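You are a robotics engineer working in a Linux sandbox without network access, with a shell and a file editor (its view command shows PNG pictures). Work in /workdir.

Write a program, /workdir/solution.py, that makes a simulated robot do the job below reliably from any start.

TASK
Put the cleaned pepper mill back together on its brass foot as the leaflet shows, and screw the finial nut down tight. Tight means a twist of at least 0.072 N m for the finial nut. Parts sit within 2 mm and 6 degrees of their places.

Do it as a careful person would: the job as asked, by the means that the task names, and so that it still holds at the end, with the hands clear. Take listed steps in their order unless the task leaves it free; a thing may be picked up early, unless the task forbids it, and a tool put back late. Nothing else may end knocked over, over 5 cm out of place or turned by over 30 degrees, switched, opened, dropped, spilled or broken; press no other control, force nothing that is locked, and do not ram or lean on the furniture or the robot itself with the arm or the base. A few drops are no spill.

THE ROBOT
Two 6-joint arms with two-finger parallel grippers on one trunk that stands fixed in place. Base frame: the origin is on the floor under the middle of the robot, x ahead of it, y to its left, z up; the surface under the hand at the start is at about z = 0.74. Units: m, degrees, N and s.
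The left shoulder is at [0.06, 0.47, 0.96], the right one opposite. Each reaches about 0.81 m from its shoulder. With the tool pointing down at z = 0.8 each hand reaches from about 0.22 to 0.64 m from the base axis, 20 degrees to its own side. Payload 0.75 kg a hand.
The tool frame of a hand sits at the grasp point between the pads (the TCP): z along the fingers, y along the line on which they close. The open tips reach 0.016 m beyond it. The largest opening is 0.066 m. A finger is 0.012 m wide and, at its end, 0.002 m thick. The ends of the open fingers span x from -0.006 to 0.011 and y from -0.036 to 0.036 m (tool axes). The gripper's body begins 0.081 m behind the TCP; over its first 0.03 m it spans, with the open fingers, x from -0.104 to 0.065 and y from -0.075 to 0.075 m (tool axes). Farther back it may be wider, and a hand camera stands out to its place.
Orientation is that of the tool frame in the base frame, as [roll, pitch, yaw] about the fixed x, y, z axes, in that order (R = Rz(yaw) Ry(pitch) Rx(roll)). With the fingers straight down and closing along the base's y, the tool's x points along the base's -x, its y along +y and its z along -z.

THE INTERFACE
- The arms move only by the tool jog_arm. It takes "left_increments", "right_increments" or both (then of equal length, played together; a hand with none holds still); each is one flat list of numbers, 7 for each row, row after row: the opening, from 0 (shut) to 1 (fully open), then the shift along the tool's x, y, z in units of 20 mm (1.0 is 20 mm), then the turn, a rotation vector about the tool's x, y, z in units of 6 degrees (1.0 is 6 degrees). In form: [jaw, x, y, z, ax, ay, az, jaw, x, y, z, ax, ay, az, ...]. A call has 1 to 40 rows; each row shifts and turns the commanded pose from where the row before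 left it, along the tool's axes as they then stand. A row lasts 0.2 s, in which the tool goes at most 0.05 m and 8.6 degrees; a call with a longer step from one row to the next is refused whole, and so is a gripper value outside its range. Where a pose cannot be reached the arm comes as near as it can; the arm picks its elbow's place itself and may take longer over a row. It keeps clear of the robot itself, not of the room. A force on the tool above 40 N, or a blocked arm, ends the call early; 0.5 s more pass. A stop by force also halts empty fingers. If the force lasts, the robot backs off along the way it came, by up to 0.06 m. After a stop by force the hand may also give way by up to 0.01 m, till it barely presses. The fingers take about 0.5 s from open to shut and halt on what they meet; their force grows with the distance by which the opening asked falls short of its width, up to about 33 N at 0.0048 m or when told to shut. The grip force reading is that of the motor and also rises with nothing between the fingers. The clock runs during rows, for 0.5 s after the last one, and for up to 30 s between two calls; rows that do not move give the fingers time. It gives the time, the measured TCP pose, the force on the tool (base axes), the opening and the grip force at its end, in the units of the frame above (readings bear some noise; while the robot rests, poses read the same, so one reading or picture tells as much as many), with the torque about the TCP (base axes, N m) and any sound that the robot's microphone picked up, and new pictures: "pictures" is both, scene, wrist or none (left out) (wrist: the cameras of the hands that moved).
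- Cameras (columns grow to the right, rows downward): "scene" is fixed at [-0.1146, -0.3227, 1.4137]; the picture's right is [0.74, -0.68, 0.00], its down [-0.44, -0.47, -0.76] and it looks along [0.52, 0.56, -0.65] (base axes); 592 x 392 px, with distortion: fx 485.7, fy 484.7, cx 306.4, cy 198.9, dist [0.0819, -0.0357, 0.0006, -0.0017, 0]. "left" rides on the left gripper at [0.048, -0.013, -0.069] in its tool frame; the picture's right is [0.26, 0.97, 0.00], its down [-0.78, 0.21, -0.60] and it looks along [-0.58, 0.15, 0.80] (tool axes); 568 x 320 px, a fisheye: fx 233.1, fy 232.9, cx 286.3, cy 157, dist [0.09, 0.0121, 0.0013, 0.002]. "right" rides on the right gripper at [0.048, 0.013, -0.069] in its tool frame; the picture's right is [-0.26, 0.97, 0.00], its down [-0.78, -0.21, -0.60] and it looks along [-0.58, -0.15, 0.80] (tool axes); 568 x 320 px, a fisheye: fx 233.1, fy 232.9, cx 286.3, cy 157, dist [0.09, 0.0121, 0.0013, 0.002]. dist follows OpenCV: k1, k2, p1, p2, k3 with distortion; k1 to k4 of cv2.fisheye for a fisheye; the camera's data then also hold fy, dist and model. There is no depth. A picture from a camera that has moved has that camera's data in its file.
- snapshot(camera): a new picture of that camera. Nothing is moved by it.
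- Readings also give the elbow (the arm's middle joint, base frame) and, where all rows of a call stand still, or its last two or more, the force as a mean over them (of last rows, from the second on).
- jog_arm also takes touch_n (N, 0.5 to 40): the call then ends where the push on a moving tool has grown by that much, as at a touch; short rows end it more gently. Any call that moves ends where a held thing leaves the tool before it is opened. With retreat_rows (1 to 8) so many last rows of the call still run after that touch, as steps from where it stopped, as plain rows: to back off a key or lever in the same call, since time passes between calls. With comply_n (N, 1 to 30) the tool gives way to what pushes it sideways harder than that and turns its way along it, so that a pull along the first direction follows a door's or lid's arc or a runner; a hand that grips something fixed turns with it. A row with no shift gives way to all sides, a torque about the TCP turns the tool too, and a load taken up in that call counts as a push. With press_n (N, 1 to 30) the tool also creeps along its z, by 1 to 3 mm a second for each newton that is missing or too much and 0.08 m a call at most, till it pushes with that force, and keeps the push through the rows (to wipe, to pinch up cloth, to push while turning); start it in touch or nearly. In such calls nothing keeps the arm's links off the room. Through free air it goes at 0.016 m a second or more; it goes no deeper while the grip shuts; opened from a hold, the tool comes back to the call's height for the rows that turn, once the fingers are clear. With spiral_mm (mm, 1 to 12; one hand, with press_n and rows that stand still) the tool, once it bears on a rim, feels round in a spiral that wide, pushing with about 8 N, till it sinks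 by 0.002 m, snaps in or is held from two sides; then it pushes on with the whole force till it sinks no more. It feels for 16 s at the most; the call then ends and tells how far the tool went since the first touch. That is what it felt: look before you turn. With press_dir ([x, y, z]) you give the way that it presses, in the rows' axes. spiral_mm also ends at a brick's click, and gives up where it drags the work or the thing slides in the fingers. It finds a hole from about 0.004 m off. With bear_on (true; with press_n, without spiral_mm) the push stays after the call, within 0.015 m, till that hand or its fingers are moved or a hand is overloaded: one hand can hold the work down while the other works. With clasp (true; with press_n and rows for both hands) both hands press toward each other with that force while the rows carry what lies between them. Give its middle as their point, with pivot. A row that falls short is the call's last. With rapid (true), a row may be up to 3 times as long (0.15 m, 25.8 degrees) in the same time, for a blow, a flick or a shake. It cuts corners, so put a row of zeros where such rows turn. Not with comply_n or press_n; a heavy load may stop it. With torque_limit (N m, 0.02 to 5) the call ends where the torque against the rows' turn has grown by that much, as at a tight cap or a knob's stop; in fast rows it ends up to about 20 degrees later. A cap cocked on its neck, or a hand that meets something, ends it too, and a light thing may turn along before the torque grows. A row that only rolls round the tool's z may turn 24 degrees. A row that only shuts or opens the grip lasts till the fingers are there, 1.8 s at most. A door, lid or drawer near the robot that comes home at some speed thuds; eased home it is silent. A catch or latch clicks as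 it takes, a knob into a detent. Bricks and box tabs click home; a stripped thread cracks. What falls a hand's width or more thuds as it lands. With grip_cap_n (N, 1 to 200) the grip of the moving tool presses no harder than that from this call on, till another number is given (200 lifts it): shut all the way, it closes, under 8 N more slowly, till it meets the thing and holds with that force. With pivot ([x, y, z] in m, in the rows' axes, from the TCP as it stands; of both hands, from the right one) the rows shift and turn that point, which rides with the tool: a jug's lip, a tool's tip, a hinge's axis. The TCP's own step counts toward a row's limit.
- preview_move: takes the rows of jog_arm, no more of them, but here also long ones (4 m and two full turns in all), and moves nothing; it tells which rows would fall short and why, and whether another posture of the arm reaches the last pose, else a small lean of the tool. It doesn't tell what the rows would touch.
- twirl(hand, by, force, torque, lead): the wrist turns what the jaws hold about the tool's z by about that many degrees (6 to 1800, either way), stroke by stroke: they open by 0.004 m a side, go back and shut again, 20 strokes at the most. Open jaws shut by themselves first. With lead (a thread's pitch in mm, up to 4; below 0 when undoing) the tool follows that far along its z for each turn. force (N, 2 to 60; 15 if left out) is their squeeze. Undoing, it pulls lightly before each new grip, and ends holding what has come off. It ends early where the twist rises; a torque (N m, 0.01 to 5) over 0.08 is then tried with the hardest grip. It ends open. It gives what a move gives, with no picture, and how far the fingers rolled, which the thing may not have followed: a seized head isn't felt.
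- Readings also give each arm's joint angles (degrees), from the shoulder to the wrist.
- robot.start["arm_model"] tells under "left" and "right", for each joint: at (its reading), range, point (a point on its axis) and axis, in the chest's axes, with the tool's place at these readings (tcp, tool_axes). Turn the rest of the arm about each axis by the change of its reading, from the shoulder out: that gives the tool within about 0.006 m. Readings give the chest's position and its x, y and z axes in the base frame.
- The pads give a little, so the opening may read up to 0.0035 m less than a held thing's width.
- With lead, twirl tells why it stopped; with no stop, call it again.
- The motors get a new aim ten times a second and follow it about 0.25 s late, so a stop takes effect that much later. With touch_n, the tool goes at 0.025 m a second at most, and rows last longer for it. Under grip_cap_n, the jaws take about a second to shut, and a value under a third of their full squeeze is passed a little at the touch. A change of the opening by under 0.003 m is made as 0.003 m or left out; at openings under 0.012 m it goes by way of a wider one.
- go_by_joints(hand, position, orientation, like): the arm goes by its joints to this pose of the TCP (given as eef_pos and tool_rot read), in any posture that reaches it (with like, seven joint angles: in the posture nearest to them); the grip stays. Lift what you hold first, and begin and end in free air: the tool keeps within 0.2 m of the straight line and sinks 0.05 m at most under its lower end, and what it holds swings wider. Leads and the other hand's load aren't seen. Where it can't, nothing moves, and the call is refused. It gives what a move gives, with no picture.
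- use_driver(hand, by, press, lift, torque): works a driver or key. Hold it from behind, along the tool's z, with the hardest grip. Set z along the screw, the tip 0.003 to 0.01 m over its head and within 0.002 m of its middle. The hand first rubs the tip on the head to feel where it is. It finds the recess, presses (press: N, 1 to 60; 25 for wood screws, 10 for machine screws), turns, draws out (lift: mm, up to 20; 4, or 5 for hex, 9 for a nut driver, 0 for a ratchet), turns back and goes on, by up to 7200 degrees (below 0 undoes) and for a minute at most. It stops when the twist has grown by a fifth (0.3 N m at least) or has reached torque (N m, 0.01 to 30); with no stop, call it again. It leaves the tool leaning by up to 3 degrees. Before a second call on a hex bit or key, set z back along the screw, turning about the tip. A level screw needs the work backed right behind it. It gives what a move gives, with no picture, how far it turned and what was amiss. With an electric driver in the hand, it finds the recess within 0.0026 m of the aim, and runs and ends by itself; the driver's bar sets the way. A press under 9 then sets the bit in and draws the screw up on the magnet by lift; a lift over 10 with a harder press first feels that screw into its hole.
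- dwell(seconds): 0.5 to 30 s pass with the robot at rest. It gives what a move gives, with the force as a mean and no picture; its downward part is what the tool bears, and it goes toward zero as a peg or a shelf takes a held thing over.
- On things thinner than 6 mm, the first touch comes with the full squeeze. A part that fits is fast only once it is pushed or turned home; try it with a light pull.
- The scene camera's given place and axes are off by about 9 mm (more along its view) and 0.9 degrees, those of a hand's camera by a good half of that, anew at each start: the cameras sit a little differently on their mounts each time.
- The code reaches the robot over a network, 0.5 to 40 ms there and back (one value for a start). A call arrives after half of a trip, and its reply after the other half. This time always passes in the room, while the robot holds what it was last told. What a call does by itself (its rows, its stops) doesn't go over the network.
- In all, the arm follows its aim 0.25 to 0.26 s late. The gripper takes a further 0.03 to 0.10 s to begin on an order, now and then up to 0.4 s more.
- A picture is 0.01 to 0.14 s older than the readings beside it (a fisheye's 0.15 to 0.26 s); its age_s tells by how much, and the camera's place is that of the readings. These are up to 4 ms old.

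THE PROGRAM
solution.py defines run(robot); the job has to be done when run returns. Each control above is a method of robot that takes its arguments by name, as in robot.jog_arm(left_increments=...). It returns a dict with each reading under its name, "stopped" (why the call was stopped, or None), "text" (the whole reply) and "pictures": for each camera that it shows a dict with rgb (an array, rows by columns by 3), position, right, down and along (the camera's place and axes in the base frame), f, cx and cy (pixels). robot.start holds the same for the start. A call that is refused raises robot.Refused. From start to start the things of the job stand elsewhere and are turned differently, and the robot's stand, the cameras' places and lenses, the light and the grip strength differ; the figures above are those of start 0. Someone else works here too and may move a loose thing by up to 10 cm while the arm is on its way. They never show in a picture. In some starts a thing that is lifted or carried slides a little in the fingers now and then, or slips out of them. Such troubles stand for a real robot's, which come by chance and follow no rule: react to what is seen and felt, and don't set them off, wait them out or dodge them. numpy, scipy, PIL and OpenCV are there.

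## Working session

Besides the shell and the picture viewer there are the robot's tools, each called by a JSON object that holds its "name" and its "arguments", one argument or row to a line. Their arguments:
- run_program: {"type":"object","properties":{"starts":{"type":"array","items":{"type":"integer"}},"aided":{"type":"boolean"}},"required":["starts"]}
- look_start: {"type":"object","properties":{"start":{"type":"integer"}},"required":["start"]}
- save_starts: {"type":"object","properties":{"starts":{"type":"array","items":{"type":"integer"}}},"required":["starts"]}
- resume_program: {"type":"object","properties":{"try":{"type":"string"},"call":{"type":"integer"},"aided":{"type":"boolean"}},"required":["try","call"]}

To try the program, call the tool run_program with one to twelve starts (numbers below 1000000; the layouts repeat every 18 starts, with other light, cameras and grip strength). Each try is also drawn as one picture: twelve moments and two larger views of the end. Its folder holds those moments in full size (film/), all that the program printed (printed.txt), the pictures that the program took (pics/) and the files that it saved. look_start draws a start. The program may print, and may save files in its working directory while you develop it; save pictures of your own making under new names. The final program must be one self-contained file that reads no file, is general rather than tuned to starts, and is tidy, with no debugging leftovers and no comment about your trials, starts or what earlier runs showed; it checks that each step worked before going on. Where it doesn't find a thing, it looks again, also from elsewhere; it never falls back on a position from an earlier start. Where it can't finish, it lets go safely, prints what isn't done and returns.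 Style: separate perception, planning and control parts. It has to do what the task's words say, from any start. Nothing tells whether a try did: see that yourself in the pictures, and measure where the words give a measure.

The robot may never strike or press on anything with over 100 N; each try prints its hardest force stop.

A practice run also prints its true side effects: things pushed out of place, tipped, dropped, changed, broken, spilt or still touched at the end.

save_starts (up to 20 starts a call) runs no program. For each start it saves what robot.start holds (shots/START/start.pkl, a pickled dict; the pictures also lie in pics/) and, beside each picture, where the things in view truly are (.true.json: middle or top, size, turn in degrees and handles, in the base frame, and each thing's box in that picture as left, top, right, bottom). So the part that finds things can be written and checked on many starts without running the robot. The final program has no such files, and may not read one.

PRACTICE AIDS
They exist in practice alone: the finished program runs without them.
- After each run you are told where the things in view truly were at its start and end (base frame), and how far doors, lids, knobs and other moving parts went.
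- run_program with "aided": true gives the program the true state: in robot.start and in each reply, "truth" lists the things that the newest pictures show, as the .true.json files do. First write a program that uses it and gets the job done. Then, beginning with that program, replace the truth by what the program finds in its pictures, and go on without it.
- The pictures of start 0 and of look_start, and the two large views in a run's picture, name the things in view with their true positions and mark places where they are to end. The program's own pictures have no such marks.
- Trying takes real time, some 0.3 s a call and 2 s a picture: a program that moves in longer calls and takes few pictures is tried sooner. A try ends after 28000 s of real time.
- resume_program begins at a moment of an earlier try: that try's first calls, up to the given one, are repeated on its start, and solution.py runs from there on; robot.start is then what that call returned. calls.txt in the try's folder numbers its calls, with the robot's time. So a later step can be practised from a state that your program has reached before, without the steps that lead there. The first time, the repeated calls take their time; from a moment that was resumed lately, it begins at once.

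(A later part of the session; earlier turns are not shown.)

{"name": "run_program", "arguments": {
  "starts": [63,64,65,66,67,68]
}}

```text
start 63: the program ran to its end; ended at 979 s after 693 calls; force stops 0; side effects: none; picture: runs/060_start63/film.png
truly, at the start (base frame, m): mill foot middle [0.514, 0.109, 0.807], turned 105.0 degrees; cone burr middle [0.464, -0.013, 0.749], turned -139.0 degrees; ring burr middle [0.402, 0.025, 0.747], turned 134.0 degrees; spring middle [0.352, 0.061, 0.748], turned -91.0 degrees; shaft guide middle [0.527, 0.018, 0.744], turned 50.0 degrees; tall barrel middle [0.398, 0.251, 0.764], turned -172.0 degrees; brass band middle [0.327, -0.142, 0.746], turned -107.0 degrees; short barrel middle [0.435, -0.081, 0.754], turned 0.0 degrees; drive plate middle [0.431, 0.117, 0.746], turned -180.0 degrees; mill head middle [0.35, 0.351, 0.756], turned 124.0 degrees; finial nut middle [0.286, 0.435, 0.75], turned 39.0 degrees; pepper mill leaflet middle [0.674, 0.14, 0.873], turned -90.0 degrees
truly, at the end (base frame, m): mill foot middle [0.286, -0.011, 0.807], turned 13.0 degrees; tall barrel middle [0.286, -0.011, 0.776], turned 87.0 degrees; brass band middle [0.285, -0.011, 0.8], turned -165.0 degrees; short barrel middle [0.285, -0.011, 0.815], turned -52.0 degrees; mill head middle [0.286, -0.011, 0.847], turned 6.0 degrees; finial nut middle [0.286, -0.011, 0.873], turned -53.0 degrees; blue napkin middle [0.4, -0.411, 0.759], its own corners [[0.316, -0.414, 0.75], [0.394, -0.519, 0.742], [0.442, -0.312, 0.76], [0.369, -0.293, 0.743]], 21% lying open
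The mill is together and its nut is tight.

start 64: the program ran to its end; ended at 1068 s after 745 calls; force stops 0; side effects: none; picture: runs/060_start64/film.png
truly, at the start (base frame, m): mill foot middle [0.294, -0.085, 0.807], turned -21.0 degrees; cone burr middle [0.356, 0.029, 0.749], turned 101.0 degrees; ring burr middle [0.465, 0.098, 0.747], turned 130.0 degrees; spring middle [0.319, 0.003, 0.748], turned -96.0 degrees; shaft guide middle [0.46, 0.182, 0.744], turned -124.0 degrees; tall barrel middle [0.511, 0.278, 0.764], turned 8.0 degrees; brass band middle [0.467, -0.122, 0.746], turned 9.0 degrees; short barrel middle [0.531, -0.034, 0.754], turned 166.0 degrees; drive plate middle [0.311, 0.107, 0.746], turned -93.0 degrees; mill head middle [0.434, 0.383, 0.756], turned -130.0 degrees; finial nut middle [0.46, 0.028, 0.75], turned -168.0 degrees; pepper mill leaflet middle [0.684, 0.137, 0.873], turned -90.0 degrees; blue napkin middle [0.4, -0.411, 0.759], its own corners [[0.316, -0.414, 0.75], [0.394, -0.519, 0.742], [0.442, -0.312, 0.76], [0.369, -0.293, 0.743]], 21% lying open
truly, at the end (base frame, m): mill foot middle [0.288, 0.225, 0.807], turned -155.0 degrees; tall barrel middle [0.288, 0.225, 0.776], turned -137.0 degrees; brass band middle [0.288, 0.224, 0.8], turned -95.0 degrees; short barrel middle [0.288, 0.224, 0.815], turned 85.0 degrees; mill head middle [0.288, 0.225, 0.847], turned 46.0 degrees; finial nut middle [0.288, 0.225, 0.873], turned 65.0 degrees; blue napkin middle [0.4, -0.411, 0.759], its own corners [[0.316, -0.414, 0.75], [0.394, -0.519, 0.742], [0.442, -0.312, 0.76], [0.369, -0.293, 0.743]], 21% lying open
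The mill is together and its nut is tight.

start 65: the program ran to its end; ended at 112 s after 93 calls; force stops 0; side effects: none; picture: runs/060_start65/film.png
truly, at the start (base frame, m): mill foot middle [0.292, 0.012, 0.807], turned -49.0 degrees; cone burr middle [0.236, 0.173, 0.749], turned 69.0 degrees; ring burr middle [0.276, 0.095, 0.747], turned -86.0 degrees; spring middle [0.418, 0.132, 0.748], turned -10.0 degrees; shaft guide middle [0.337, 0.162, 0.744], turned -101.0 degrees; tall barrel middle [0.251, 0.323, 0.764], turned 82.0 degrees; brass band middle [0.297, -0.148, 0.746], turned 12.0 degrees; short barrel middle [0.395, -0.065, 0.754], turned 131.0 degrees; drive plate middle [0.222, 0.247, 0.746], turned 171.0 degrees; mill head middle [0.339, 0.285, 0.756], turned 63.0 degrees; finial nut middle [0.433, 0.31, 0.75], turned 32.0 degrees; pepper mill leaflet middle [0.574, 0.14, 0.873], turned -90.0 degrees
truly, at the end (base frame, m): mill foot middle [0.292, 0.012, 0.807], turned -49.0 degrees; cone burr middle [0.178, 0.217, 0.749], turned 70.0 degrees; ring burr middle [0.276, 0.095, 0.747], turned -86.0 degrees; spring middle [0.418, 0.132, 0.748], turned -10.0 degrees; shaft guide middle [0.337, 0.162, 0.744], turned -101.0 degrees; tall barrel middle [0.251, 0.323, 0.764], turned 82.0 degrees; brass band middle [0.297, -0.148, 0.746], turned 12.0 degrees; short barrel middle [0.395, -0.065, 0.754], turned 131.0 degrees; drive plate middle [0.222, 0.247, 0.746], turned 171.0 degrees; mill head middle [0.339, 0.285, 0.756], turned 63.0 degrees; finial nut middle [0.433, 0.31, 0.75], turned 32.0 degrees; blue napkin middle [0.3, -0.411, 0.759], its own corners [[0.216, -0.414, 0.75], [0.294, -0.519, 0.742],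 [0.342, -0.312, 0.76], [0.269, -0.293, 0.743]], 21% lying open
Trying again, since the cone burr is not where it was.
Trying again, since no hand can get at the cone burr.
Trying again, since no hand can get at the cone burr.
Trying again, since no hand can get at the cone burr.
Trying again, since no hand can get at the cone burr.
Trying again, since no hand can get at the cone burr.
Trying again, since no hand can get at the cone burr.
Giving up, since no hand can get at the cone burr. Not done: fit the cone burr, fit the ring burr, fit the spring, fit the shaft guide, fit the tall barrel, fit the brass band, fit the short barrel, fit the drive plate, fit the mill head, fit the finial nut, tighten the nut.

start 66: the program ran to its end; ended at 1271 s after 859 calls; force stops 0; side effects: none; picture: runs/060_start66/film.png
truly, at the start (base frame, m): mill foot middle [0.438, 0.183, 0.807], turned 86.0 degrees; cone burr middle [0.263, 0.445, 0.749], turned -163.0 degrees; ring burr middle [0.312, -0.102, 0.747], turned 120.0 degrees; spring middle [0.465, 0.268, 0.748], turned -137.0 degrees; shaft guide middle [0.444, 0.106, 0.744], turned 112.0 degrees; tall barrel middle [0.373, 0.453, 0.764], turned 114.0 degrees; brass band middle [0.27, 0.03, 0.746], turned -20.0 degrees; short barrel middle [0.475, -0.107, 0.754], turned 150.0 degrees; drive plate middle [0.349, 0.298, 0.746], turned -10.0 degrees; mill head middle [0.313, 0.222, 0.756], turned 98.0 degrees; finial nut middle [0.348, -0.029, 0.75], turned 134.0 degrees; pepper mill leaflet middle [0.606, 0.198, 0.873], turned -91.0 degrees; blue napkin middle [0.35, -0.411, 0.759], its own corners [[0.266, -0.414, 0.75], [0.344, -0.519, 0.742], [0.392, -0.312, 0.76], [0.319, -0.293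, 0.743]], 21% lying open
truly, at the end (base frame, m): mill foot middle [0.426, 0.215, 0.807], turned 78.0 degrees; tall barrel middle [0.427, 0.214, 0.776], turned 55.0 degrees; brass band middle [0.427, 0.214, 0.8], turned -35.0 degrees; short barrel middle [0.427, 0.214, 0.815], turned 165.0 degrees; mill head middle [0.426, 0.215, 0.847], turned 107.0 degrees; finial nut middle [0.426, 0.215, 0.873], turned -140.0 degrees; blue napkin middle [0.35, -0.411, 0.759], its own corners [[0.266, -0.414, 0.75], [0.344, -0.519, 0.742], [0.392, -0.312, 0.76], [0.319, -0.293, 0.743]], 21% lying open; folded orange t-shirt middle [0.312, 0.815, 0.771], turned -89.0 degrees; folded orange t-shirt middle [0.315, 0.819, 0.75], turned -91.0 degrees
Trying again, since the left arm stopped: stopped in row 2 (left hand): the held thing left the tool; the commanded pose is now the measured one.
Trying again, since the mill foot is not where it was.
Trying again, since the left arm stopped: stopped in row 20 (left hand): the held thing left the tool; the commanded pose is now the measured one.
Trying again, since the left arm stopped: stopped in row 25 (left hand): the held thing left the tool; the commanded pose is now the measured one.
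Trying again, since the mill foot is not where it was.
Trying again, since the mill foot is not where it was.
Trying again, since the left arm stopped: stopped in row 24 (left hand): the held thing left the tool; the commanded pose is now the measured one.
Giving up, since the mill foot is not where it was. Not done: tighten the nut.

start 67: the program ran to its end; ended at 1073 s after 728 calls; force stops 0; side effects: none; picture: runs/060_start67/film.png
truly, at the start (base frame, m): mill foot middle [0.444, 0.077, 0.807], turned -33.0 degrees; cone burr middle [0.463, 0.162, 0.749], turned 61.0 degrees; ring burr middle [0.232, -0.036, 0.747], turned -77.0 degrees; spring middle [0.453, 0.373, 0.748], turned -167.0 degrees; shaft guide middle [0.305, 0.139, 0.744], turned 67.0 degrees; tall barrel middle [0.28, 0.233, 0.764], turned -15.0 degrees; brass band middle [0.382, 0.188, 0.746], turned 30.0 degrees; short barrel middle [0.455, -0.096, 0.754], turned 108.0 degrees; drive plate middle [0.519, -0.174, 0.746], turned -111.0 degrees; mill head middle [0.349, 0.406, 0.756], turned -34.0 degrees; finial nut middle [0.371, 0.046, 0.75], turned -2.0 degrees; pepper mill leaflet middle [0.62, 0.087, 0.873], turned -90.0 degrees; blue napkin middle [0.35, -0.461, 0.759], its own corners [[0.266, -0.464, 0.75], [0.344, -0.569, 0.742], [0.392, -0.362, 0.76], [0.319, -0.343, 0.743]], 21% lying open
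truly, at the end (base frame, m): mill foot middle [0.249, 0.066, 0.807], turned 157.0 degrees; tall barrel middle [0.248, 0.067, 0.776], turned -114.0 degrees; brass band middle [0.248, 0.066, 0.8], turned -74.0 degrees; short barrel middle [0.248, 0.066, 0.815], turned -138.0 degrees; mill head middle [0.248, 0.066, 0.847], turned 179.0 degrees; finial nut middle [0.249, 0.066, 0.873], turned -125.0 degrees; blue napkin middle [0.35, -0.461, 0.759], its own corners [[0.266, -0.464, 0.75], [0.344, -0.569, 0.742], [0.392, -0.362, 0.76], [0.319, -0.343, 0.743]], 21% lying open
Trying again, since the shaft guide is not where it was.
The mill is together and its nut is tight.

start 68: the program ran to its end; ended at 999 s after 697 calls; force stops 0; side effects: none; picture: runs/060_start68/film.png
truly, at the start (base frame, m): mill foot middle [0.469, 0.142, 0.807], turned 101.0 degrees; cone burr middle [0.405, 0.235, 0.749], turned -35.0 degrees; ring burr middle [0.456, 0.047, 0.747], turned 87.0 degrees; spring middle [0.401, -0.001, 0.748], turned 68.0 degrees; shaft guide middle [0.479, 0.233, 0.744], turned 116.0 degrees; tall barrel middle [0.388, 0.316, 0.764], turned 168.0 degrees; brass band middle [0.326, -0.037, 0.746], turned 115.0 degrees; short barrel middle [0.349, 0.148, 0.754], turned 96.0 degrees; drive plate middle [0.46, -0.068, 0.746], turned -9.0 degrees; mill head middle [0.497, 0.341, 0.756], turned -81.0 degrees; finial nut middle [0.456, 0.432, 0.75], turned -141.0 degrees; pepper mill leaflet middle [0.656, 0.103, 0.873], turned -90.0 degrees; blue napkin middle [0.4, -0.411, 0.759], its own corners [[0.316, -0.414, 0.75], [0.394, -0.519, 0.742], [0.442, -0.312, 0.76], [0.369, -0.293, 0.743]], 21% lying open
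truly, at the end (base frame, m): mill foot middle [0.46, 0.139, 0.807], turned 16.0 degrees; tall barrel middle [0.459, 0.138, 0.776], turned 63.0 degrees; brass band middle [0.459, 0.138, 0.8], turned 47.0 degrees; short barrel middle [0.459, 0.139, 0.815], turned 18.0 degrees; mill head middle [0.46, 0.139, 0.847], turned 131.0 degrees; finial nut middle [0.46, 0.139, 0.873], turned 115.0 degrees; blue napkin middle [0.4, -0.411, 0.759], its own corners [[0.316, -0.414, 0.75], [0.394, -0.519, 0.742], [0.442, -0.312, 0.76], [0.369, -0.293, 0.743]], 21% lying open; folded orange t-shirt middle [0.362, 0.815, 0.771], turned -89.0 degrees; folded orange t-shirt middle [0.365, 0.819, 0.75], turned -91.0 degrees
Trying again, since the drive plate doesn't go over the shaft.
The mill is together and its nut is tight.
```

View /workdir/runs/060_start65/film.png

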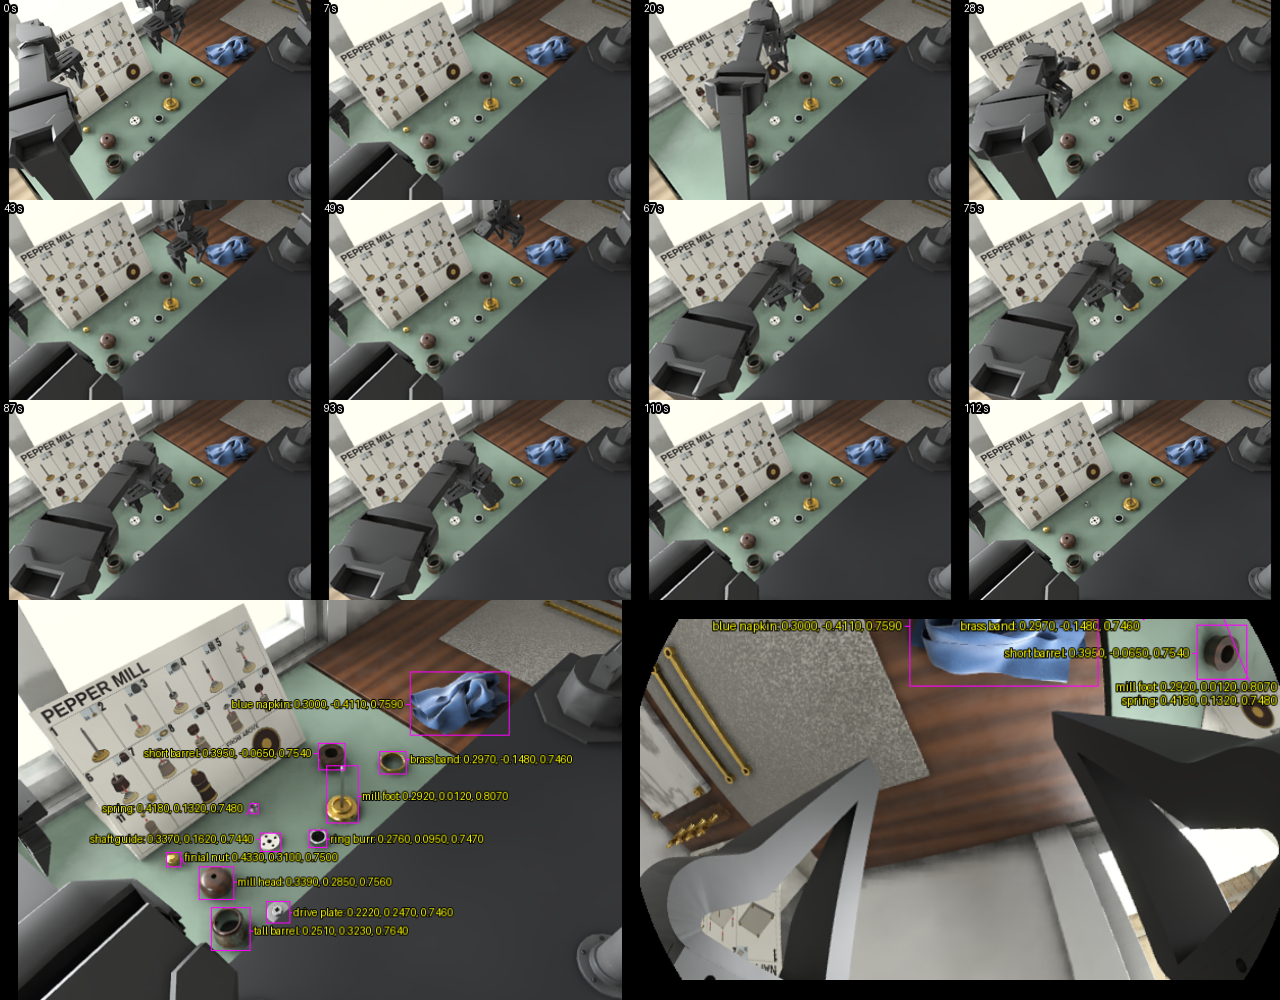

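View /workdir/runs/060_start66/film.png

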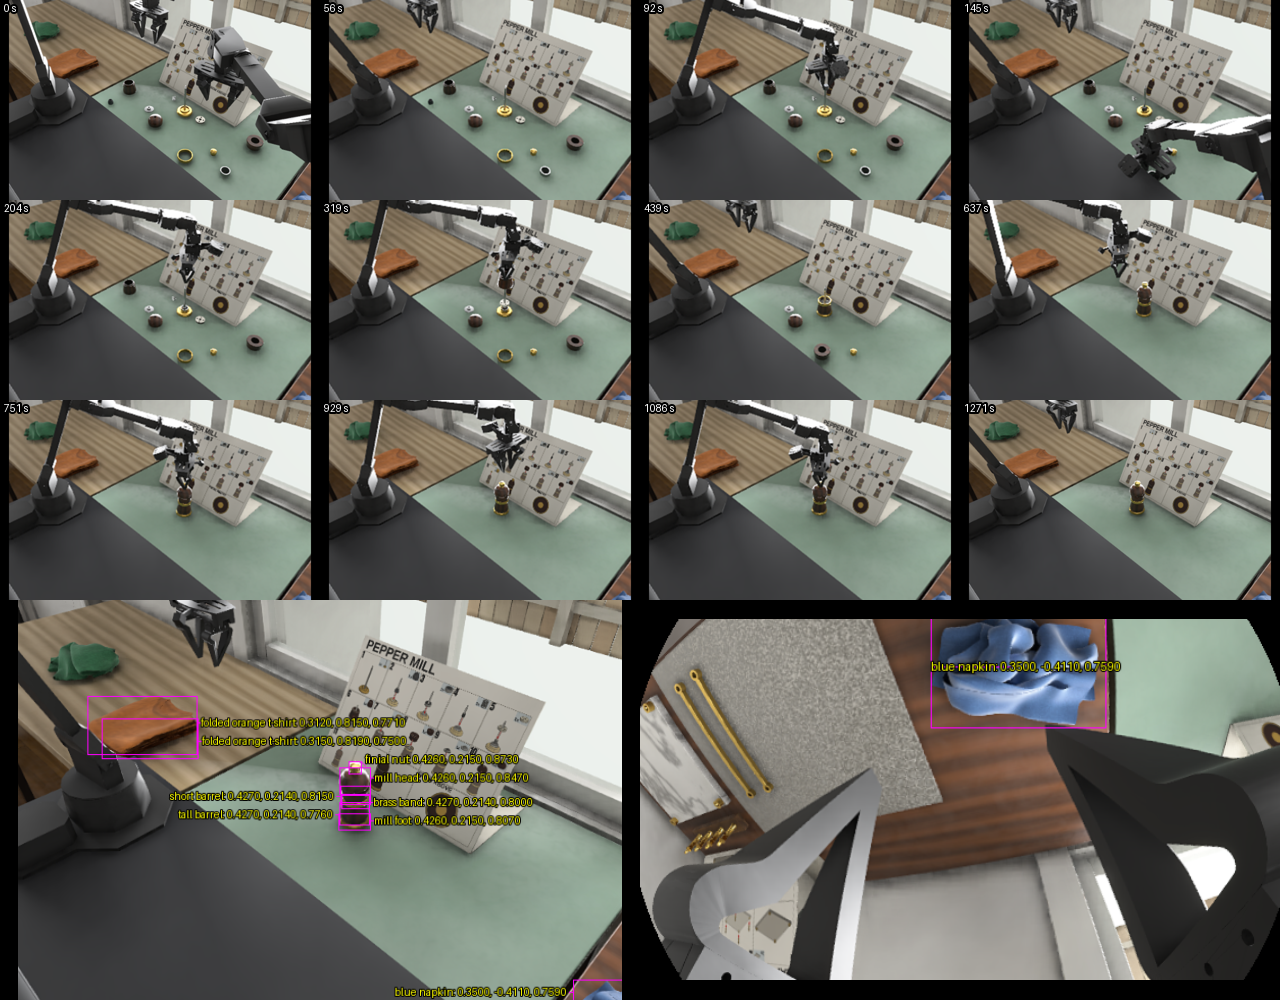

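```bash
cd /workdir && ls dev src bak && ls runs/060_start66 && cat dev/build.py && tail -230 runs/060_start66/calls.txt | cut -c1-220
```

```text
bak:
solution_025.py
solution_055.py
solution_057.py
src_020
src_021
src_023
src_025
src_029
src_032
src_034
src_055
src_057

dev:
__pycache__
a1.py
a2.py
a3.py
a4.py
a5.py
a6.py
a7.py
a8.py
a9.py
ab.py
b1.py
b2.py
build.py
c1.py
c2.py
c3.py
c4.py
c5.py
c6.py
c7.py
c8.py
c9.py
cam.py
d1.py
d2.py
d3.py
d4.py
d5.py
d6.py
d7.py
d8.py
d9.py
dry.py
e1.py
e2.py
e3.py
e4.py
e49.py
e5.py
e_arm.py
ed.py
ex.py
ex2.py
exp.py
f1.py
f2.py
f3.py
f4.py
f5.py
f6.py
f7.py
f8.py
f9.py
fs.py
g1.py
g2.py
g3.py
g4.py
gh.py
gh2.py
h1.py
h2.py
lg.py
lib0.py
lib1.py
mont.py
n1.py
n2.py
n3.py
n4.py
n5.py
n6.py
n7.py
n8.py
n9.py
plot.py
r1.py
r2.py
r3.py
r4.py
r5.py
res.py
shapes0.py
survey0.py
sv.py
t1.py
t2.py
t3.py
t4.py
t5.py
t6.py
t7.py
t8.py
t9.py
u1.py
u2.py
u3.py
u4.py
u5.py
u6.py
u7.py
u8.py
u9.py
w1.py
w2.py
w3.py
w4.py
w5.py
w6.py
w7.py
w8.py
w9.py
wrap.py
x1.py
x2.py
y1.py
y2.py
y3.py
y4.py
y5.py
y6.py
y7.py
y8.py
y9.py
z1.py
z2.py
z3.py

src:
__pycache__
a_geometry.py
b_parts.py
c_pictures.py
d_measure.py
e_calibration.py
f_scene.py
g_planning.py
h_arm.py
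i_handling.py
j_job.py
calls.txt
film
film.png
pics
printed.txt
solution.py
import glob,re,sys
parts=[re.sub(r'\Afrom \w+ import \*\n','',open(f).read()).strip('\n') for f in sorted(glob.glob('/workdir/src/*.py'))]
open('/workdir/v/built.py','w').write('\n\n\n'.join(parts)+'\n')
if 'final' in sys.argv: open('/workdir/solution.py','w').write(re.sub(r'(?m)^ *print\("# .*\n','',open('/workdir/v/built.py').read()))
else: open('/workdir/solution.py','w').write("import sys;sys.path.insert(0,'/workdir/dev')\nimport wrap\ndef run(robot): wrap.go('/workdir/v/built.py',robot)\n")
630 906.5 s jog_arm
631 907.5 s jog_arm
632 909.4 s jog_arm
633 910.8 s jog_arm
634 912.3 s jog_arm
635 913.8 s jog_arm
636 915.4 s jog_arm
637 923.9 s jog_arm
638 924.9 s jog_arm
639 926.0 s jog_arm
640 928.5 s jog_arm
641 929.2 s go_by_joints
642 929.3 s snapshot
643 931.5 s jog_arm
644 932.3 s go_by_joints
645 933.6 s jog_arm
646 933.6 s snapshot
647 935.1 s jog_arm
648 935.1 s snapshot
649 936.1 s jog_arm
650 937.0 s jog_arm
651 938.0 s jog_arm
652 938.9 s jog_arm
653 940.4 s jog_arm
654 941.4 s jog_arm
655 942.3 s jog_arm
656 943.6 s jog_arm
657 945.2 s jog_arm
658 946.7 s jog_arm
659 948.2 s jog_arm
660 960.0 s jog_arm
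661 960.9 s jog_arm
662 962.0 s jog_arm
663 963.6 s jog_arm
664 964.3 s go_by_joints
665 965.6 s jog_arm
666 965.6 s snapshot
667 966.6 s jog_arm
668 967.8 s jog_arm
669 968.7 s jog_arm
670 970.2 s jog_arm
671 971.2 s jog_arm
672 972.5 s jog_arm
673 973.8 s jog_arm
674 975.4 s jog_arm
675 976.9 s jog_arm
676 978.4 s jog_arm
677 988.6 s jog_arm
678 989.6 s jog_arm
679 990.7 s jog_arm
680 993.2 s jog_arm
681 994.0 s go_by_joints
682 994.0 s snapshot
683 996.5 s jog_arm
684 997.2 s go_by_joints
685 998.5 s jog_arm
686 998.5 s snapshot
687 999.6 s jog_arm
688 1000.8 s jog_arm
689 1002.5 s jog_arm
690 1003.2 s go_by_joints
691 1003.2 s snapshot
692 1004.3 s jog_arm
693 1005.0 s go_by_joints
694 1006.4 s jog_arm
695 1006.4 s snapshot
696 1007.5 s jog_arm
697 1009.0 s jog_arm
698 1010.8 s jog_arm
699 1011.5 s go_by_joints
700 1011.5 s snapshot
701 1012.6 s jog_arm
702 1013.3 s go_by_joints
703 1014.6 s jog_arm
704 1014.7 s snapshot
705 1016.1 s jog_arm
706 1016.2 s snapshot
707 1017.1 s jog_arm
708 1018.3 s jog_arm
709 1019.2 s jog_arm
710 1020.1 s jog_arm
711 1021.7 s jog_arm
712 1022.6 s jog_arm
713 1024.1 s jog_arm
714 1025.5 s jog_arm
715 1027.0 s jog_arm
716 1028.5 s jog_arm
717 1030.1 s jog_arm
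718 1041.2 s jog_arm
719 1042.1 s jog_arm
720 1043.7 s jog_arm
721 1045.2 s jog_arm
722 1046.0 s go_by_joints
723 1047.3 s jog_arm
724 1047.3 s snapshot
725 1048.3 s jog_arm
726 1049.2 s jog_arm
727 1050.5 s jog_arm
728 1051.5 s jog_arm
729 1053.0 s jog_arm
730 1053.9 s jog_arm
731 1055.6 s jog_arm
732 1056.9 s jog_arm
733 1058.4 s jog_arm
734 1060.2 s jog_arm
735 1061.7 s jog_arm
736 1071.8 s jog_arm
737 1072.8 s jog_arm
738 1073.9 s jog_arm
739 1075.4 s jog_arm
740 1076.2 s go_by_joints
741 1077.5 s jog_arm
742 1077.5 s snapshot
743 1078.5 s jog_arm
744 1079.4 s jog_arm
745 1080.5 s jog_arm
746 1081.5 s jog_arm
747 1083.0 s jog_arm
748 1083.9 s jog_arm
749 1085.7 s jog_arm
750 1087.0 s jog_arm
751 1088.6 s jog_arm
752 1090.1 s jog_arm
753 1091.6 s jog_arm
754 1101.4 s jog_arm
755 1102.3 s jog_arm
756 1103.4 s jog_arm
757 1105.0 s jog_arm
758 1105.7 s go_by_joints
759 1107.0 s jog_arm
760 1107.1 s snapshot
761 1108.0 s jog_arm
762 1109.2 s jog_arm
763 1110.1 s jog_arm
764 1111.6 s jog_arm
765 1112.5 s jog_arm
766 1113.9 s jog_arm
767 1115.2 s jog_arm
768 1116.8 s jog_arm
769 1118.3 s jog_arm
770 1119.8 s jog_arm
771 1130.0 s jog_arm
772 1130.9 s jog_arm
773 1132.5 s jog_arm
774 1134.0 s jog_arm
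775 1134.7 s go_by_joints
776 1136.0 s jog_arm
777 1136.1 s snapshot
778 1137.0 s jog_arm
779 1138.2 s jog_arm
780 1139.1 s jog_arm
781 1140.6 s jog_arm
782 1141.6 s jog_arm
783 1142.7 s jog_arm
784 1144.0 s jog_arm
785 1145.6 s jog_arm
786 1147.1 s jog_arm
787 1148.6 s jog_arm
788 1159.8 s jog_arm
789 1160.7 s jog_arm
790 1161.8 s jog_arm
791 1163.4 s jog_arm
792 1164.1 s go_by_joints
793 1165.4 s jog_arm
794 1165.5 s snapshot
795 1166.4 s jog_arm
796 1167.5 s jog_arm
797 1168.5 s jog_arm
798 1169.4 s jog_arm
799 1171.0 s jog_arm
800 1171.9 s jog_arm
801 1173.0 s jog_arm
802 1174.3 s jog_arm
803 1175.9 s jog_arm
804 1177.4 s jog_arm
805 1179.0 s jog_arm
806 1190.1 s jog_arm
807 1191.0 s jog_arm
808 1193.0 s jog_arm
809 1194.5 s jog_arm
810 1195.2 s go_by_joints
811 1196.6 s jog_arm
812 1196.6 s snapshot
813 1197.6 s jog_arm
814 1198.5 s jog_arm
815 1199.6 s jog_arm
816 1200.6 s jog_arm
817 1202.1 s jog_arm
818 1203.0 s jog_arm
819 1204.8 s jog_arm
820 1206.1 s jog_arm
821 1207.7 s jog_arm
822 1209.2 s jog_arm
823 1210.7 s jog_arm
824 1221.5 s jog_arm
825 1222.4 s jog_arm
826 1223.5 s jog_arm
827 1225.1 s jog_arm
828 1225.8 s go_by_joints
829 1227.1 s jog_arm
830 1227.2 s snapshot
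831 1228.1 s jog_arm
832 1229.0 s jog_arm
833 1230.2 s jog_arm
834 1231.1 s jog_arm
835 1232.7 s jog_arm
836 1233.6 s jog_arm
837 1235.5 s jog_arm
838 1236.9 s jog_arm
839 1238.4 s jog_arm
840 1240.0 s jog_arm
841 1241.5 s jog_arm
842 1250.2 s jog_arm
843 1251.2 s jog_arm
844 1252.3 s jog_arm
845 1254.8 s jog_arm
846 1255.6 s go_by_joints
847 1255.6 s snapshot
848 1257.8 s jog_arm
849 1258.6 s go_by_joints
850 1259.9 s jog_arm
851 1259.9 s snapshot
852 1261.0 s jog_arm
853 1262.2 s jog_arm
854 1263.9 s jog_arm
855 1264.6 s go_by_joints
856 1264.7 s snapshot
857 1269.3 s jog_arm
858 1270.0 s go_by_joints
859 1271.2 s jog_arm
```

```bash
cd /workdir && cat dev/wrap.py dev/h2.py dev/res.py dev/ed.py dev/lg.py; ls runs | tail -30; ls runs/060_start65/pics | head -80
```

```text
"""development wrapper: logs calls, pictures and truth around the real program"""
import sys,pickle,traceback,glob,os,json;sys.path[:0]=['/workdir/dev']
import numpy as np
np.set_printoptions(precision=1,suppress=True,linewidth=200)
SKIP={'run','call','go','insist','_send','_picture','g','<lambda>','<module>','follow','move','send','picture','main','<listcomp>','resume','f'}
class Counted:
    def __init__(s,r,n=0): s.r=r;s.n=n;s.start=r.start;s.Refused=r.Refused
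    def __getattr__(s,k):
        def f(**a): s.n+=1;return getattr(s.r,k)(**a)
        return f
def dump(G,job,robot,name):
    class P(pickle.Pickler):
        def persistent_id(s,o):
            if isinstance(o,G['Part']): return o.name
            if o is robot: return 'robot'
    P(open('state_%s_%d.pkl'%(name.replace(' ',''),robot.n),'wb')).dump(job)
def load(G,robot,path):
    class U(pickle.Unpickler):
        def persistent_load(s,i): return robot if i=='robot' else [p for p in G['PARTS'] if p.name==i][0]
    return U(open(path,'rb')).load()
cur={}
def install(G,robot):
    LOG=[];Arm=G['Arm'];Job=G['Job'];cur['log']=LOG
    def where():
        return '/'.join(f.name for f in traceback.extract_stack()[:-2] if f.filename=='prog.py' and f.name not in SKIP)
    send=Arm.send;picture=Arm.picture;init=Job.__init__
    def _init(s,*a): init(s,*a);cur['job']=s
    def _send(s,*a,**k):
        try: return send(s,*a,**k)
        finally:
            j=cur['job'];r=s.reply
            LOG.append(dict(k='move',w=where(),h=s.hand,t=r['time'],n=robot.n,aim=s.aim,q=s.q,gap=s.gap,pose=s.pose,f=r[s.hand+'_ft_force'],mf=r.get(s.hand+'_mean force'),tq=r[s.hand+'_ft_torque'],built=j.scene.built,held=j.scene.held and j.scene.held.name,spot=j.hold and j.hold.spot))
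            x=[l[:110] for l in r['text'].split('\n') if not l.startswith(('time','left_','right_','chest','left joints','right joints','stops so far'))]
            if x: print('  ! %.0f'%r['time'],where(),x)
    def _picture(s):
        got={}
        class R:
            def snapshot(_,**k): got.update(robot.snapshot(**k));return got
        s.robot=R()
        try: p=picture(s)
        finally: s.robot=robot
        j=cur['job'];d=dict(got['pictures'][s.hand]);d['rgb']=G['cv2'].imencode('.png',d['rgb'])[1]
        tr={t['name']:t for t in got.get('truth',[])}
        LOG.append(dict(k='pic',w=where(),h=s.hand,t=s.reply['time'],n=robot.n,q=s.q,gap=s.gap,data=d,truth=tr,model=(s.model.mount_at,s.model.mount_axes,s.model.errors),built=j.scene.built,held=j.scene.held and j.scene.held.name,spot=j.hold and j.hold.spot,marks={p.name:m.place for p,m in j.scene.marks.items()},fallen={p.name:(f.tilt,f.heading) for p,f in j.scene.fallen.items()},note=cur.get('note')))
        return p
    Arm.send=_send;Arm.picture=_picture;Job.__init__=_init
    side=open('trace.txt','w')
    def now(): return max(A.reply['time'] for A in cur['job'].arms.values())
    def _print(*a):
        t=' '.join(map(str,a));print('%.0f'%now(),t,file=side,flush=True)
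        if not t.startswith(('turns','#')): print('%.0f'%now(),t,flush=True)
    G['print']=_print
    def trace(name,save=False):
        f=getattr(Job,name)
        def g(s,*a,**k):
            d=[x.name if hasattr(x,'name') else '%s yaw %.0f tilt %.0f room %.0f at %s'%(x.hand,*np.degrees(G['yaw_and_tilt'](x.axes)),x.room*1e3,np.round(x.point[:2]*100)) for x in a if hasattr(x,'name') or hasattr(x,'room')]
            if save: dump(G,s,robot,name+str(s.scene.built))
            else: _print('#',name,*d)
            return f(s,*a,**k)
        setattr(Job,name,g)
    for n in ('take','set_down','align','take_off','examine'):
        if hasattr(Job,n): trace(n)
    for n in ('fit','tighten','recover','place_foot'):
        if hasattr(Job,n): trace(n,True)
    return LOG
def go(path,robot,main=None,state=None):
    import types;m=types.ModuleType('prog');sys.modules['prog']=m;G=m.__dict__
    src=open(path).read();open('prog.py','w').write(src)
    robot=Counted(robot,int(state[:-4].split('_')[-1]) if state else 0)
    exec(compile(src,'prog.py','exec'),G);LOG=install(G,robot)
    try:
        if state: cur['job']=load(G,robot,state);main(G,cur['job'])
        elif main: main(G,robot)
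        else: G['run'](robot)
    except Exception as e: print('ENDED',repr(e),[(f.name,f.lineno) for f in traceback.extract_tb(e.__traceback__)[-4:]])
    finally:
        pickle.dump(LOG,open('log.pkl','wb'));print('calls',robot.n)
import sys,pickle,numpy as np
sys.path.insert(0,'/workdir/dev')
for run in sys.argv[1:]:
    L=pickle.load(open('/workdir/runs/%s/log.pkl'%run,'rb'));print(run);last=None;ev=[]
    for e in L:
        if e['built']<10: continue
        if e['k']=='pic':
            tr=e['truth']
            if 'finial nut' in tr and 'mill foot' in tr:
                n,f=tr['finial nut'],tr['mill foot'];rel=n['yaw']-f['yaw']
                if ev: print('  %.0f'%e['t'],' '.join(ev),'-> drel',None if last is None else (last-rel+20)%360-20,'z %.1f'%(n['centre'][2]*1e3),'foot',f['yaw'],f['centre'][:2])
                last=rel;ev=[]
        elif e['w'].endswith('roll') and ('stroke' in e['w'] or 'draw' in e['w']):
            ev.append('%s q%.0f'%(e['w'].split('/')[-2],np.degrees(e['q'][5])))
import sys,glob
run,state,mod=sys.argv[1:4]
f=sorted(glob.glob(f'/workdir/runs/{run}/state_{state}_*.pkl'),key=lambda f:int(f[:-4].split('_')[-1]))[int(sys.argv[4]) if len(sys.argv)>4 else 0]
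open('/workdir/solution.py','w').write(f"import sys;sys.path.insert(0,'/workdir/dev')\nimport wrap,{mod}\ndef run(robot): wrap.go('/workdir/v/built.py',robot,{mod}.main,'{f}')\n")
print(run,'call',f[:-4].split('_')[-1])
def sub(f,*pairs):
    s=open('/workdir/src/'+f).read()
    for a,b in pairs:
        assert s.count(a)==1,(f,a,s.count(a))
        s=s.replace(a,b)
    open('/workdir/src/'+f,'w').write(s)
import sys;sys.path[:0]=['/workdir/dev','/workdir/src']
from j_job import *
import pickle,mont,time,glob
np.set_printoptions(precision=2,suppress=True,linewidth=200)
BY={p.name:p for p in PARTS}
def log(run): return pickle.load(open(f'/workdir/runs/{run}/log.pkl','rb'))
def pic(r):
    m=ArmModel(r['h'],*r['model'][:2]);m.set_errors(r['model'][2]);d=dict(r['data']);d['rgb']=cv2.imdecode(d['rgb'],1)
    p=Picture(d,m,r['q'],r['gap']);p.r=r;return p
def pics(run,f=lambda r:True): return [pic(r) for r in log(run) if r['k']=='pic' and f(r)]
def crop(p,shape=None,place=None,centre=None,size=70,zoom=3,color=(0,0,255)):
    c=p.project(place+UP*shape.height/2 if centre is None else centre).round().astype(int)
    im=cv2.copyMakeBorder(p.rgb[...,::-1],200,200,200,200,0);c=c.clip(-100,[660,410]);im=im[c[1]+200-size:c[1]+200+size,c[0]+200-size:c[0]+200+size]
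    im=cv2.resize(im,None,fx=zoom,fy=zoom,interpolation=cv2.INTER_CUBIC)
    if shape:
        pts=shape.contours(p.eye-place,0.0025)[0]+place
        for u in (p.project(pts[p.shows(pts)])-c+size+0.5)*zoom-0.5: cv2.circle(im,tuple(u.round().astype(int)),1,color,-1)
    return im
054_start40
055_start45
055_start46
055_start47
055_start48
055_start49
055_start50
056_start49
057_start51
057_start52
057_start53
057_start54
057_start55
057_start56
057_start57
057_start58
057_start59
057_start60
057_start61
057_start62
058_start56
058_start57
058_start59
059_start59
060_start63
060_start64
060_start65
060_start66
060_start67
060_start68
000_left.json
000_left.png
000_right.json
000_right.png
000_scene.json
000_scene.png
007_left.json
007_left.png
009_left.json
009_left.png
012_left.json
012_left.png
014_left.json
014_left.png
017_left.json
017_left.png
019_left.json
019_left.png
021_left.json
021_left.png
024_left.json
024_left.png
026_left.json
026_left.png
028_left.json
028_left.png
030_left.json
030_left.png
034_right.json
034_right.png
036_right.json
036_right.png
039_right.json
039_right.png
041_right.json
041_right.png
043_right.json
043_right.png
046_right.json
046_right.png
048_right.json
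048_right.png
050_right.json
050_right.png
052_right.json
052_right.png
059_left.json
059_left.png
065_left.json
065_left.png
070_left.json
070_left.png
076_left.json
076_left.png
082_left.json
082_left.png
087_left.json
087_left.png
093_left.json
093_left.png
099_left.json
099_left.png
104_left.json
104_left.png
```

```bash
cd /workdir && diff <(cat src/*.py | grep -n 'print("# ') /dev/null; cat dev/dry.py dev/fs.py | head -150; nproc; free -g
```

```text
1,3d0
< 1886:            print("# rise", part.name, "%.1f %.2f" % ((fit.place[2] - TABLE - part.seat) / MM, fit.strength))
< 1959:        print("# turns %.2f" % self.turns, stopped, arm.place_of([0, 0, FINGER_END]) * 1e3)
< 1980:        print("# pull", self.felt, (arm.q[5] - end) / DEG, arm.gap * 1e3)
import sys;sys.path[:0]=['/workdir','/workdir/dev','/workdir/src']
from ex2 import *
from lib0 import pose,Ro
import solution,os
st=pickle.load(open('/workdir/shots/13/start.pkl','rb'))
class Fake:
    def __init__(s):
        s.start=st;s.P={h:pose(st,h) for h in ('left','right')};s.n=0;s.rows=0;s.pics=0
    def rep(s):
        r=dict(stopped=None,text='time',time=0,truth=list(world(13).values()),pictures={})
        for h in s.P:
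            r.update({h+'_eef_pos':s.P[h][0],h+'_tool_rot':Ro.from_matrix(s.P[h][1]).as_euler('xyz',degrees=True),h+'_finger_gap':0.02,h+'_grip_force':0,h+'_ft_force':[0,0,0],h+'_ft_torque':[0,0,0]})
        return r
    def jog_arm(s,**k):
        s.n+=1
        for h in s.P:
            for r in np.reshape(k.get(h+'_increments',[]),(-1,7)):
                assert norm(r[1:4])<2.5 and norm(r[4:])*6<8.6,r
                p,R=s.P[h];s.P[h]=(p+R@r[1:4]*0.02,R@rotation(np.radians(r[4:]*6)));s.rows+=1
        return s.rep()
    def twirl(s,**k): return s.rep()
    def snapshot(s,camera): s.pics+=1;return s.rep()
os.chdir('/tmp');f=Fake();solution.run(f);print(f.n,f.rows,f.pics)
from lg import *
from multiprocessing import Pool
def one(run):
    try: L=[r for r in log(run) if r['k']=='pic']
    except Exception: return None
    S=[r for r in L if 'survey' in r['w'] and r['gap']>0.06]
    if len(S)!=14 or not S[0]['truth']: return None
    M={}
    for h in HANDS:
        later=[r for r in L if r['h']==h and 'survey' not in r['w']]
        if later: M[h]=ArmModel(h,*later[0]['model'][:2])
        else:
            F=[r for r in L if r['h']==h and 'survey' in r['w']][-4:];F=[pic(r) for r in F]
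            M[h]=ArmModel(h,F[0].model.mount_at+find_mount(F)[0],F[0].model.mount_axes)
    P=[]
    for r in S:
        d=dict(r['data']);d['rgb']=cv2.imdecode(d['rgb'],1);P.append(Picture(d,M[r['h']],r['q'],r['gap']))
    T={}
    for r in S:
        for k,v in r['truth'].items(): T.setdefault(k,np.array(v['centre']))
    sc=Scene(M);t=time.time();sc.first_sight(P);out=[]
    for p in PARTS:
        if p not in sc.marks: out.append('%s missing'%p.name)
        elif p.name in T and norm((sc.place(p)-T[p.name])[:2])>0.025: out.append('%s at %s true %s'%(p.name,sc.place(p)[:2],T[p.name][:2]))
    low=[]
    for p in sc.marks:
        f=[locate(q,p.shape,sc.place(p),3*MM) for q in P if q.pixel_size(sc.place(p))<2*MM]
        s=[x.strength for x in f if x.share>0.7]
        low.append((round(float(np.median(s)),2) if s else -1,len(s),p.name))
    return run,out,sorted(low)[:2],'%.0fs'%(time.time()-t)
if __name__=='__main__':
    by={}
    for f in sorted(glob.glob('/workdir/runs/*/log.pkl')):
        run=f.split('/')[-2]
        if int(run[:3])>=12 and (35>int(run[:3]) or run[:3] in('051','056') or int(run[:3])>56) and glob.glob('/workdir/runs/%s/state_place_foot*'%run): by[run.split('_')[1]]=run
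    with Pool(2) as pool:
        for r in pool.imap(one,sorted(by.values())):
            if r: print(*r,flush=True)
2
               total        used        free      shared  buff/cache   available
Mem:               3           0           3           0           0           3
Swap:              0           0           0
```

```bash
cd /workdir && python dev/build.py && cat solution.py
```

```text
import sys;sys.path.insert(0,'/workdir/dev')
import wrap
def run(robot): wrap.go('/workdir/v/built.py',robot)
```

{"name": "run_program", "arguments": {
  "starts": [65,66],
  "aided": true
}}

```text
start 65: the program ran to its end; ended at 1055 s after 709 calls; force stops 0; side effects: none; picture: runs/061_start65/film.png
truly, at the start (base frame, m): mill foot middle [0.292, 0.012, 0.807], turned -49.0 degrees; cone burr middle [0.236, 0.173, 0.749], turned 69.0 degrees; ring burr middle [0.276, 0.095, 0.747], turned -86.0 degrees; spring middle [0.418, 0.132, 0.748], turned -10.0 degrees; shaft guide middle [0.337, 0.162, 0.744], turned -101.0 degrees; tall barrel middle [0.251, 0.323, 0.764], turned 82.0 degrees; brass band middle [0.297, -0.148, 0.746], turned 12.0 degrees; short barrel middle [0.395, -0.065, 0.754], turned 131.0 degrees; drive plate middle [0.222, 0.247, 0.746], turned 171.0 degrees; mill head middle [0.339, 0.285, 0.756], turned 63.0 degrees; finial nut middle [0.433, 0.31, 0.75], turned 32.0 degrees; pepper mill leaflet middle [0.574, 0.14, 0.873], turned -90.0 degrees
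truly, at the end (base frame, m): mill foot middle [0.289, 0.026, 0.807], turned -176.0 degrees; tall barrel middle [0.289, 0.026, 0.776], turned 69.0 degrees; brass band middle [0.289, 0.025, 0.8], turned -98.0 degrees; short barrel middle [0.289, 0.026, 0.815], turned 21.0 degrees; mill head middle [0.289, 0.026, 0.847], turned -93.0 degrees; finial nut middle [0.289, 0.026, 0.873], turned -16.0 degrees; blue napkin middle [0.3, -0.411, 0.759], its own corners [[0.216, -0.414, 0.75], [0.294, -0.519, 0.742], [0.342, -0.312, 0.76], [0.269, -0.293, 0.743]], 21% lying open
491 Trying again, since the drive plate doesn't go over the shaft.
  ! 851 tighten/stroke/roll ['stopped in row 24 (left hand): the torque grew by the amount asked; the commanded pose is now the measured one']
  ! 904 tighten/draw_tight/twist/roll ['stopped in row 6 (left hand): the torque grew by the amount asked; the commanded pose is now the measured one']
  ! 936 tighten/draw_tight/twist/roll ['stopped in row 5 (left hand): the torque grew by the amount asked; the commanded pose is now the measured one']
  ! 969 tighten/draw_tight/twist/roll ['stopped in row 6 (left hand): the torque grew by the amount asked; the commanded pose is now the measured one']
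  ! 998 tighten/draw_tight/twist/roll ['stopped in row 5 (left hand): the torque grew by the amount asked; the commanded pose is now the measured one']
  ! 1030 tighten/draw_tight/twist/roll ['stopped in row 6 (left hand): the torque grew by the amount asked; the commanded pose is now the measured one']
1055 The mill is together and its nut is tight.
calls 709

start 66: the program ran to its end; ended at 1088 s after 726 calls; force stops 0; side effects: none; picture: runs/061_start66/film.png
truly, at the start (base frame, m): mill foot middle [0.438, 0.183, 0.807], turned 86.0 degrees; cone burr middle [0.263, 0.445, 0.749], turned -163.0 degrees; ring burr middle [0.312, -0.102, 0.747], turned 120.0 degrees; spring middle [0.465, 0.268, 0.748], turned -137.0 degrees; shaft guide middle [0.444, 0.106, 0.744], turned 112.0 degrees; tall barrel middle [0.373, 0.453, 0.764], turned 114.0 degrees; brass band middle [0.27, 0.03, 0.746], turned -20.0 degrees; short barrel middle [0.475, -0.107, 0.754], turned 150.0 degrees; drive plate middle [0.349, 0.298, 0.746], turned -10.0 degrees; mill head middle [0.313, 0.222, 0.756], turned 98.0 degrees; finial nut middle [0.348, -0.029, 0.75], turned 134.0 degrees; pepper mill leaflet middle [0.606, 0.198, 0.873], turned -91.0 degrees; blue napkin middle [0.35, -0.411, 0.759], its own corners [[0.266, -0.414, 0.75], [0.344, -0.519, 0.742], [0.392, -0.312, 0.76], [0.319, -0.293, 0.743]], 21% lying open
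truly, at the end (base frame, m): mill foot middle [0.425, 0.186, 0.807], turned 37.0 degrees; tall barrel middle [0.426, 0.186, 0.776], turned 17.0 degrees; brass band middle [0.426, 0.186, 0.8], turned -91.0 degrees; short barrel middle [0.427, 0.186, 0.815], turned 112.0 degrees; mill head middle [0.426, 0.186, 0.847], turned 73.0 degrees; finial nut middle [0.425, 0.186, 0.873], turned 157.0 degrees; blue napkin middle [0.35, -0.411, 0.759], its own corners [[0.266, -0.414, 0.75], [0.344, -0.519, 0.742], [0.392, -0.312, 0.76], [0.319, -0.293, 0.743]], 21% lying open; folded orange t-shirt middle [0.312, 0.815, 0.771], turned -89.0 degrees; folded orange t-shirt middle [0.315, 0.819, 0.75], turned -91.0 degrees
  ! 792 tighten/stroke/roll ['stopped in row 20 (left hand): the torque grew by the amount asked; the commanded pose is now the measured one']
  ! 944 tighten/draw_tight/twist/roll ['stopped in row 15 (left hand): the torque grew by the amount asked; the commanded pose is now the measured one']
  ! 974 tighten/draw_tight/twist/roll ['stopped in row 7 (left hand): the torque grew by the amount asked; the commanded pose is now the measured one']
1088 The mill is together and its nut is tight.
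calls 726
```

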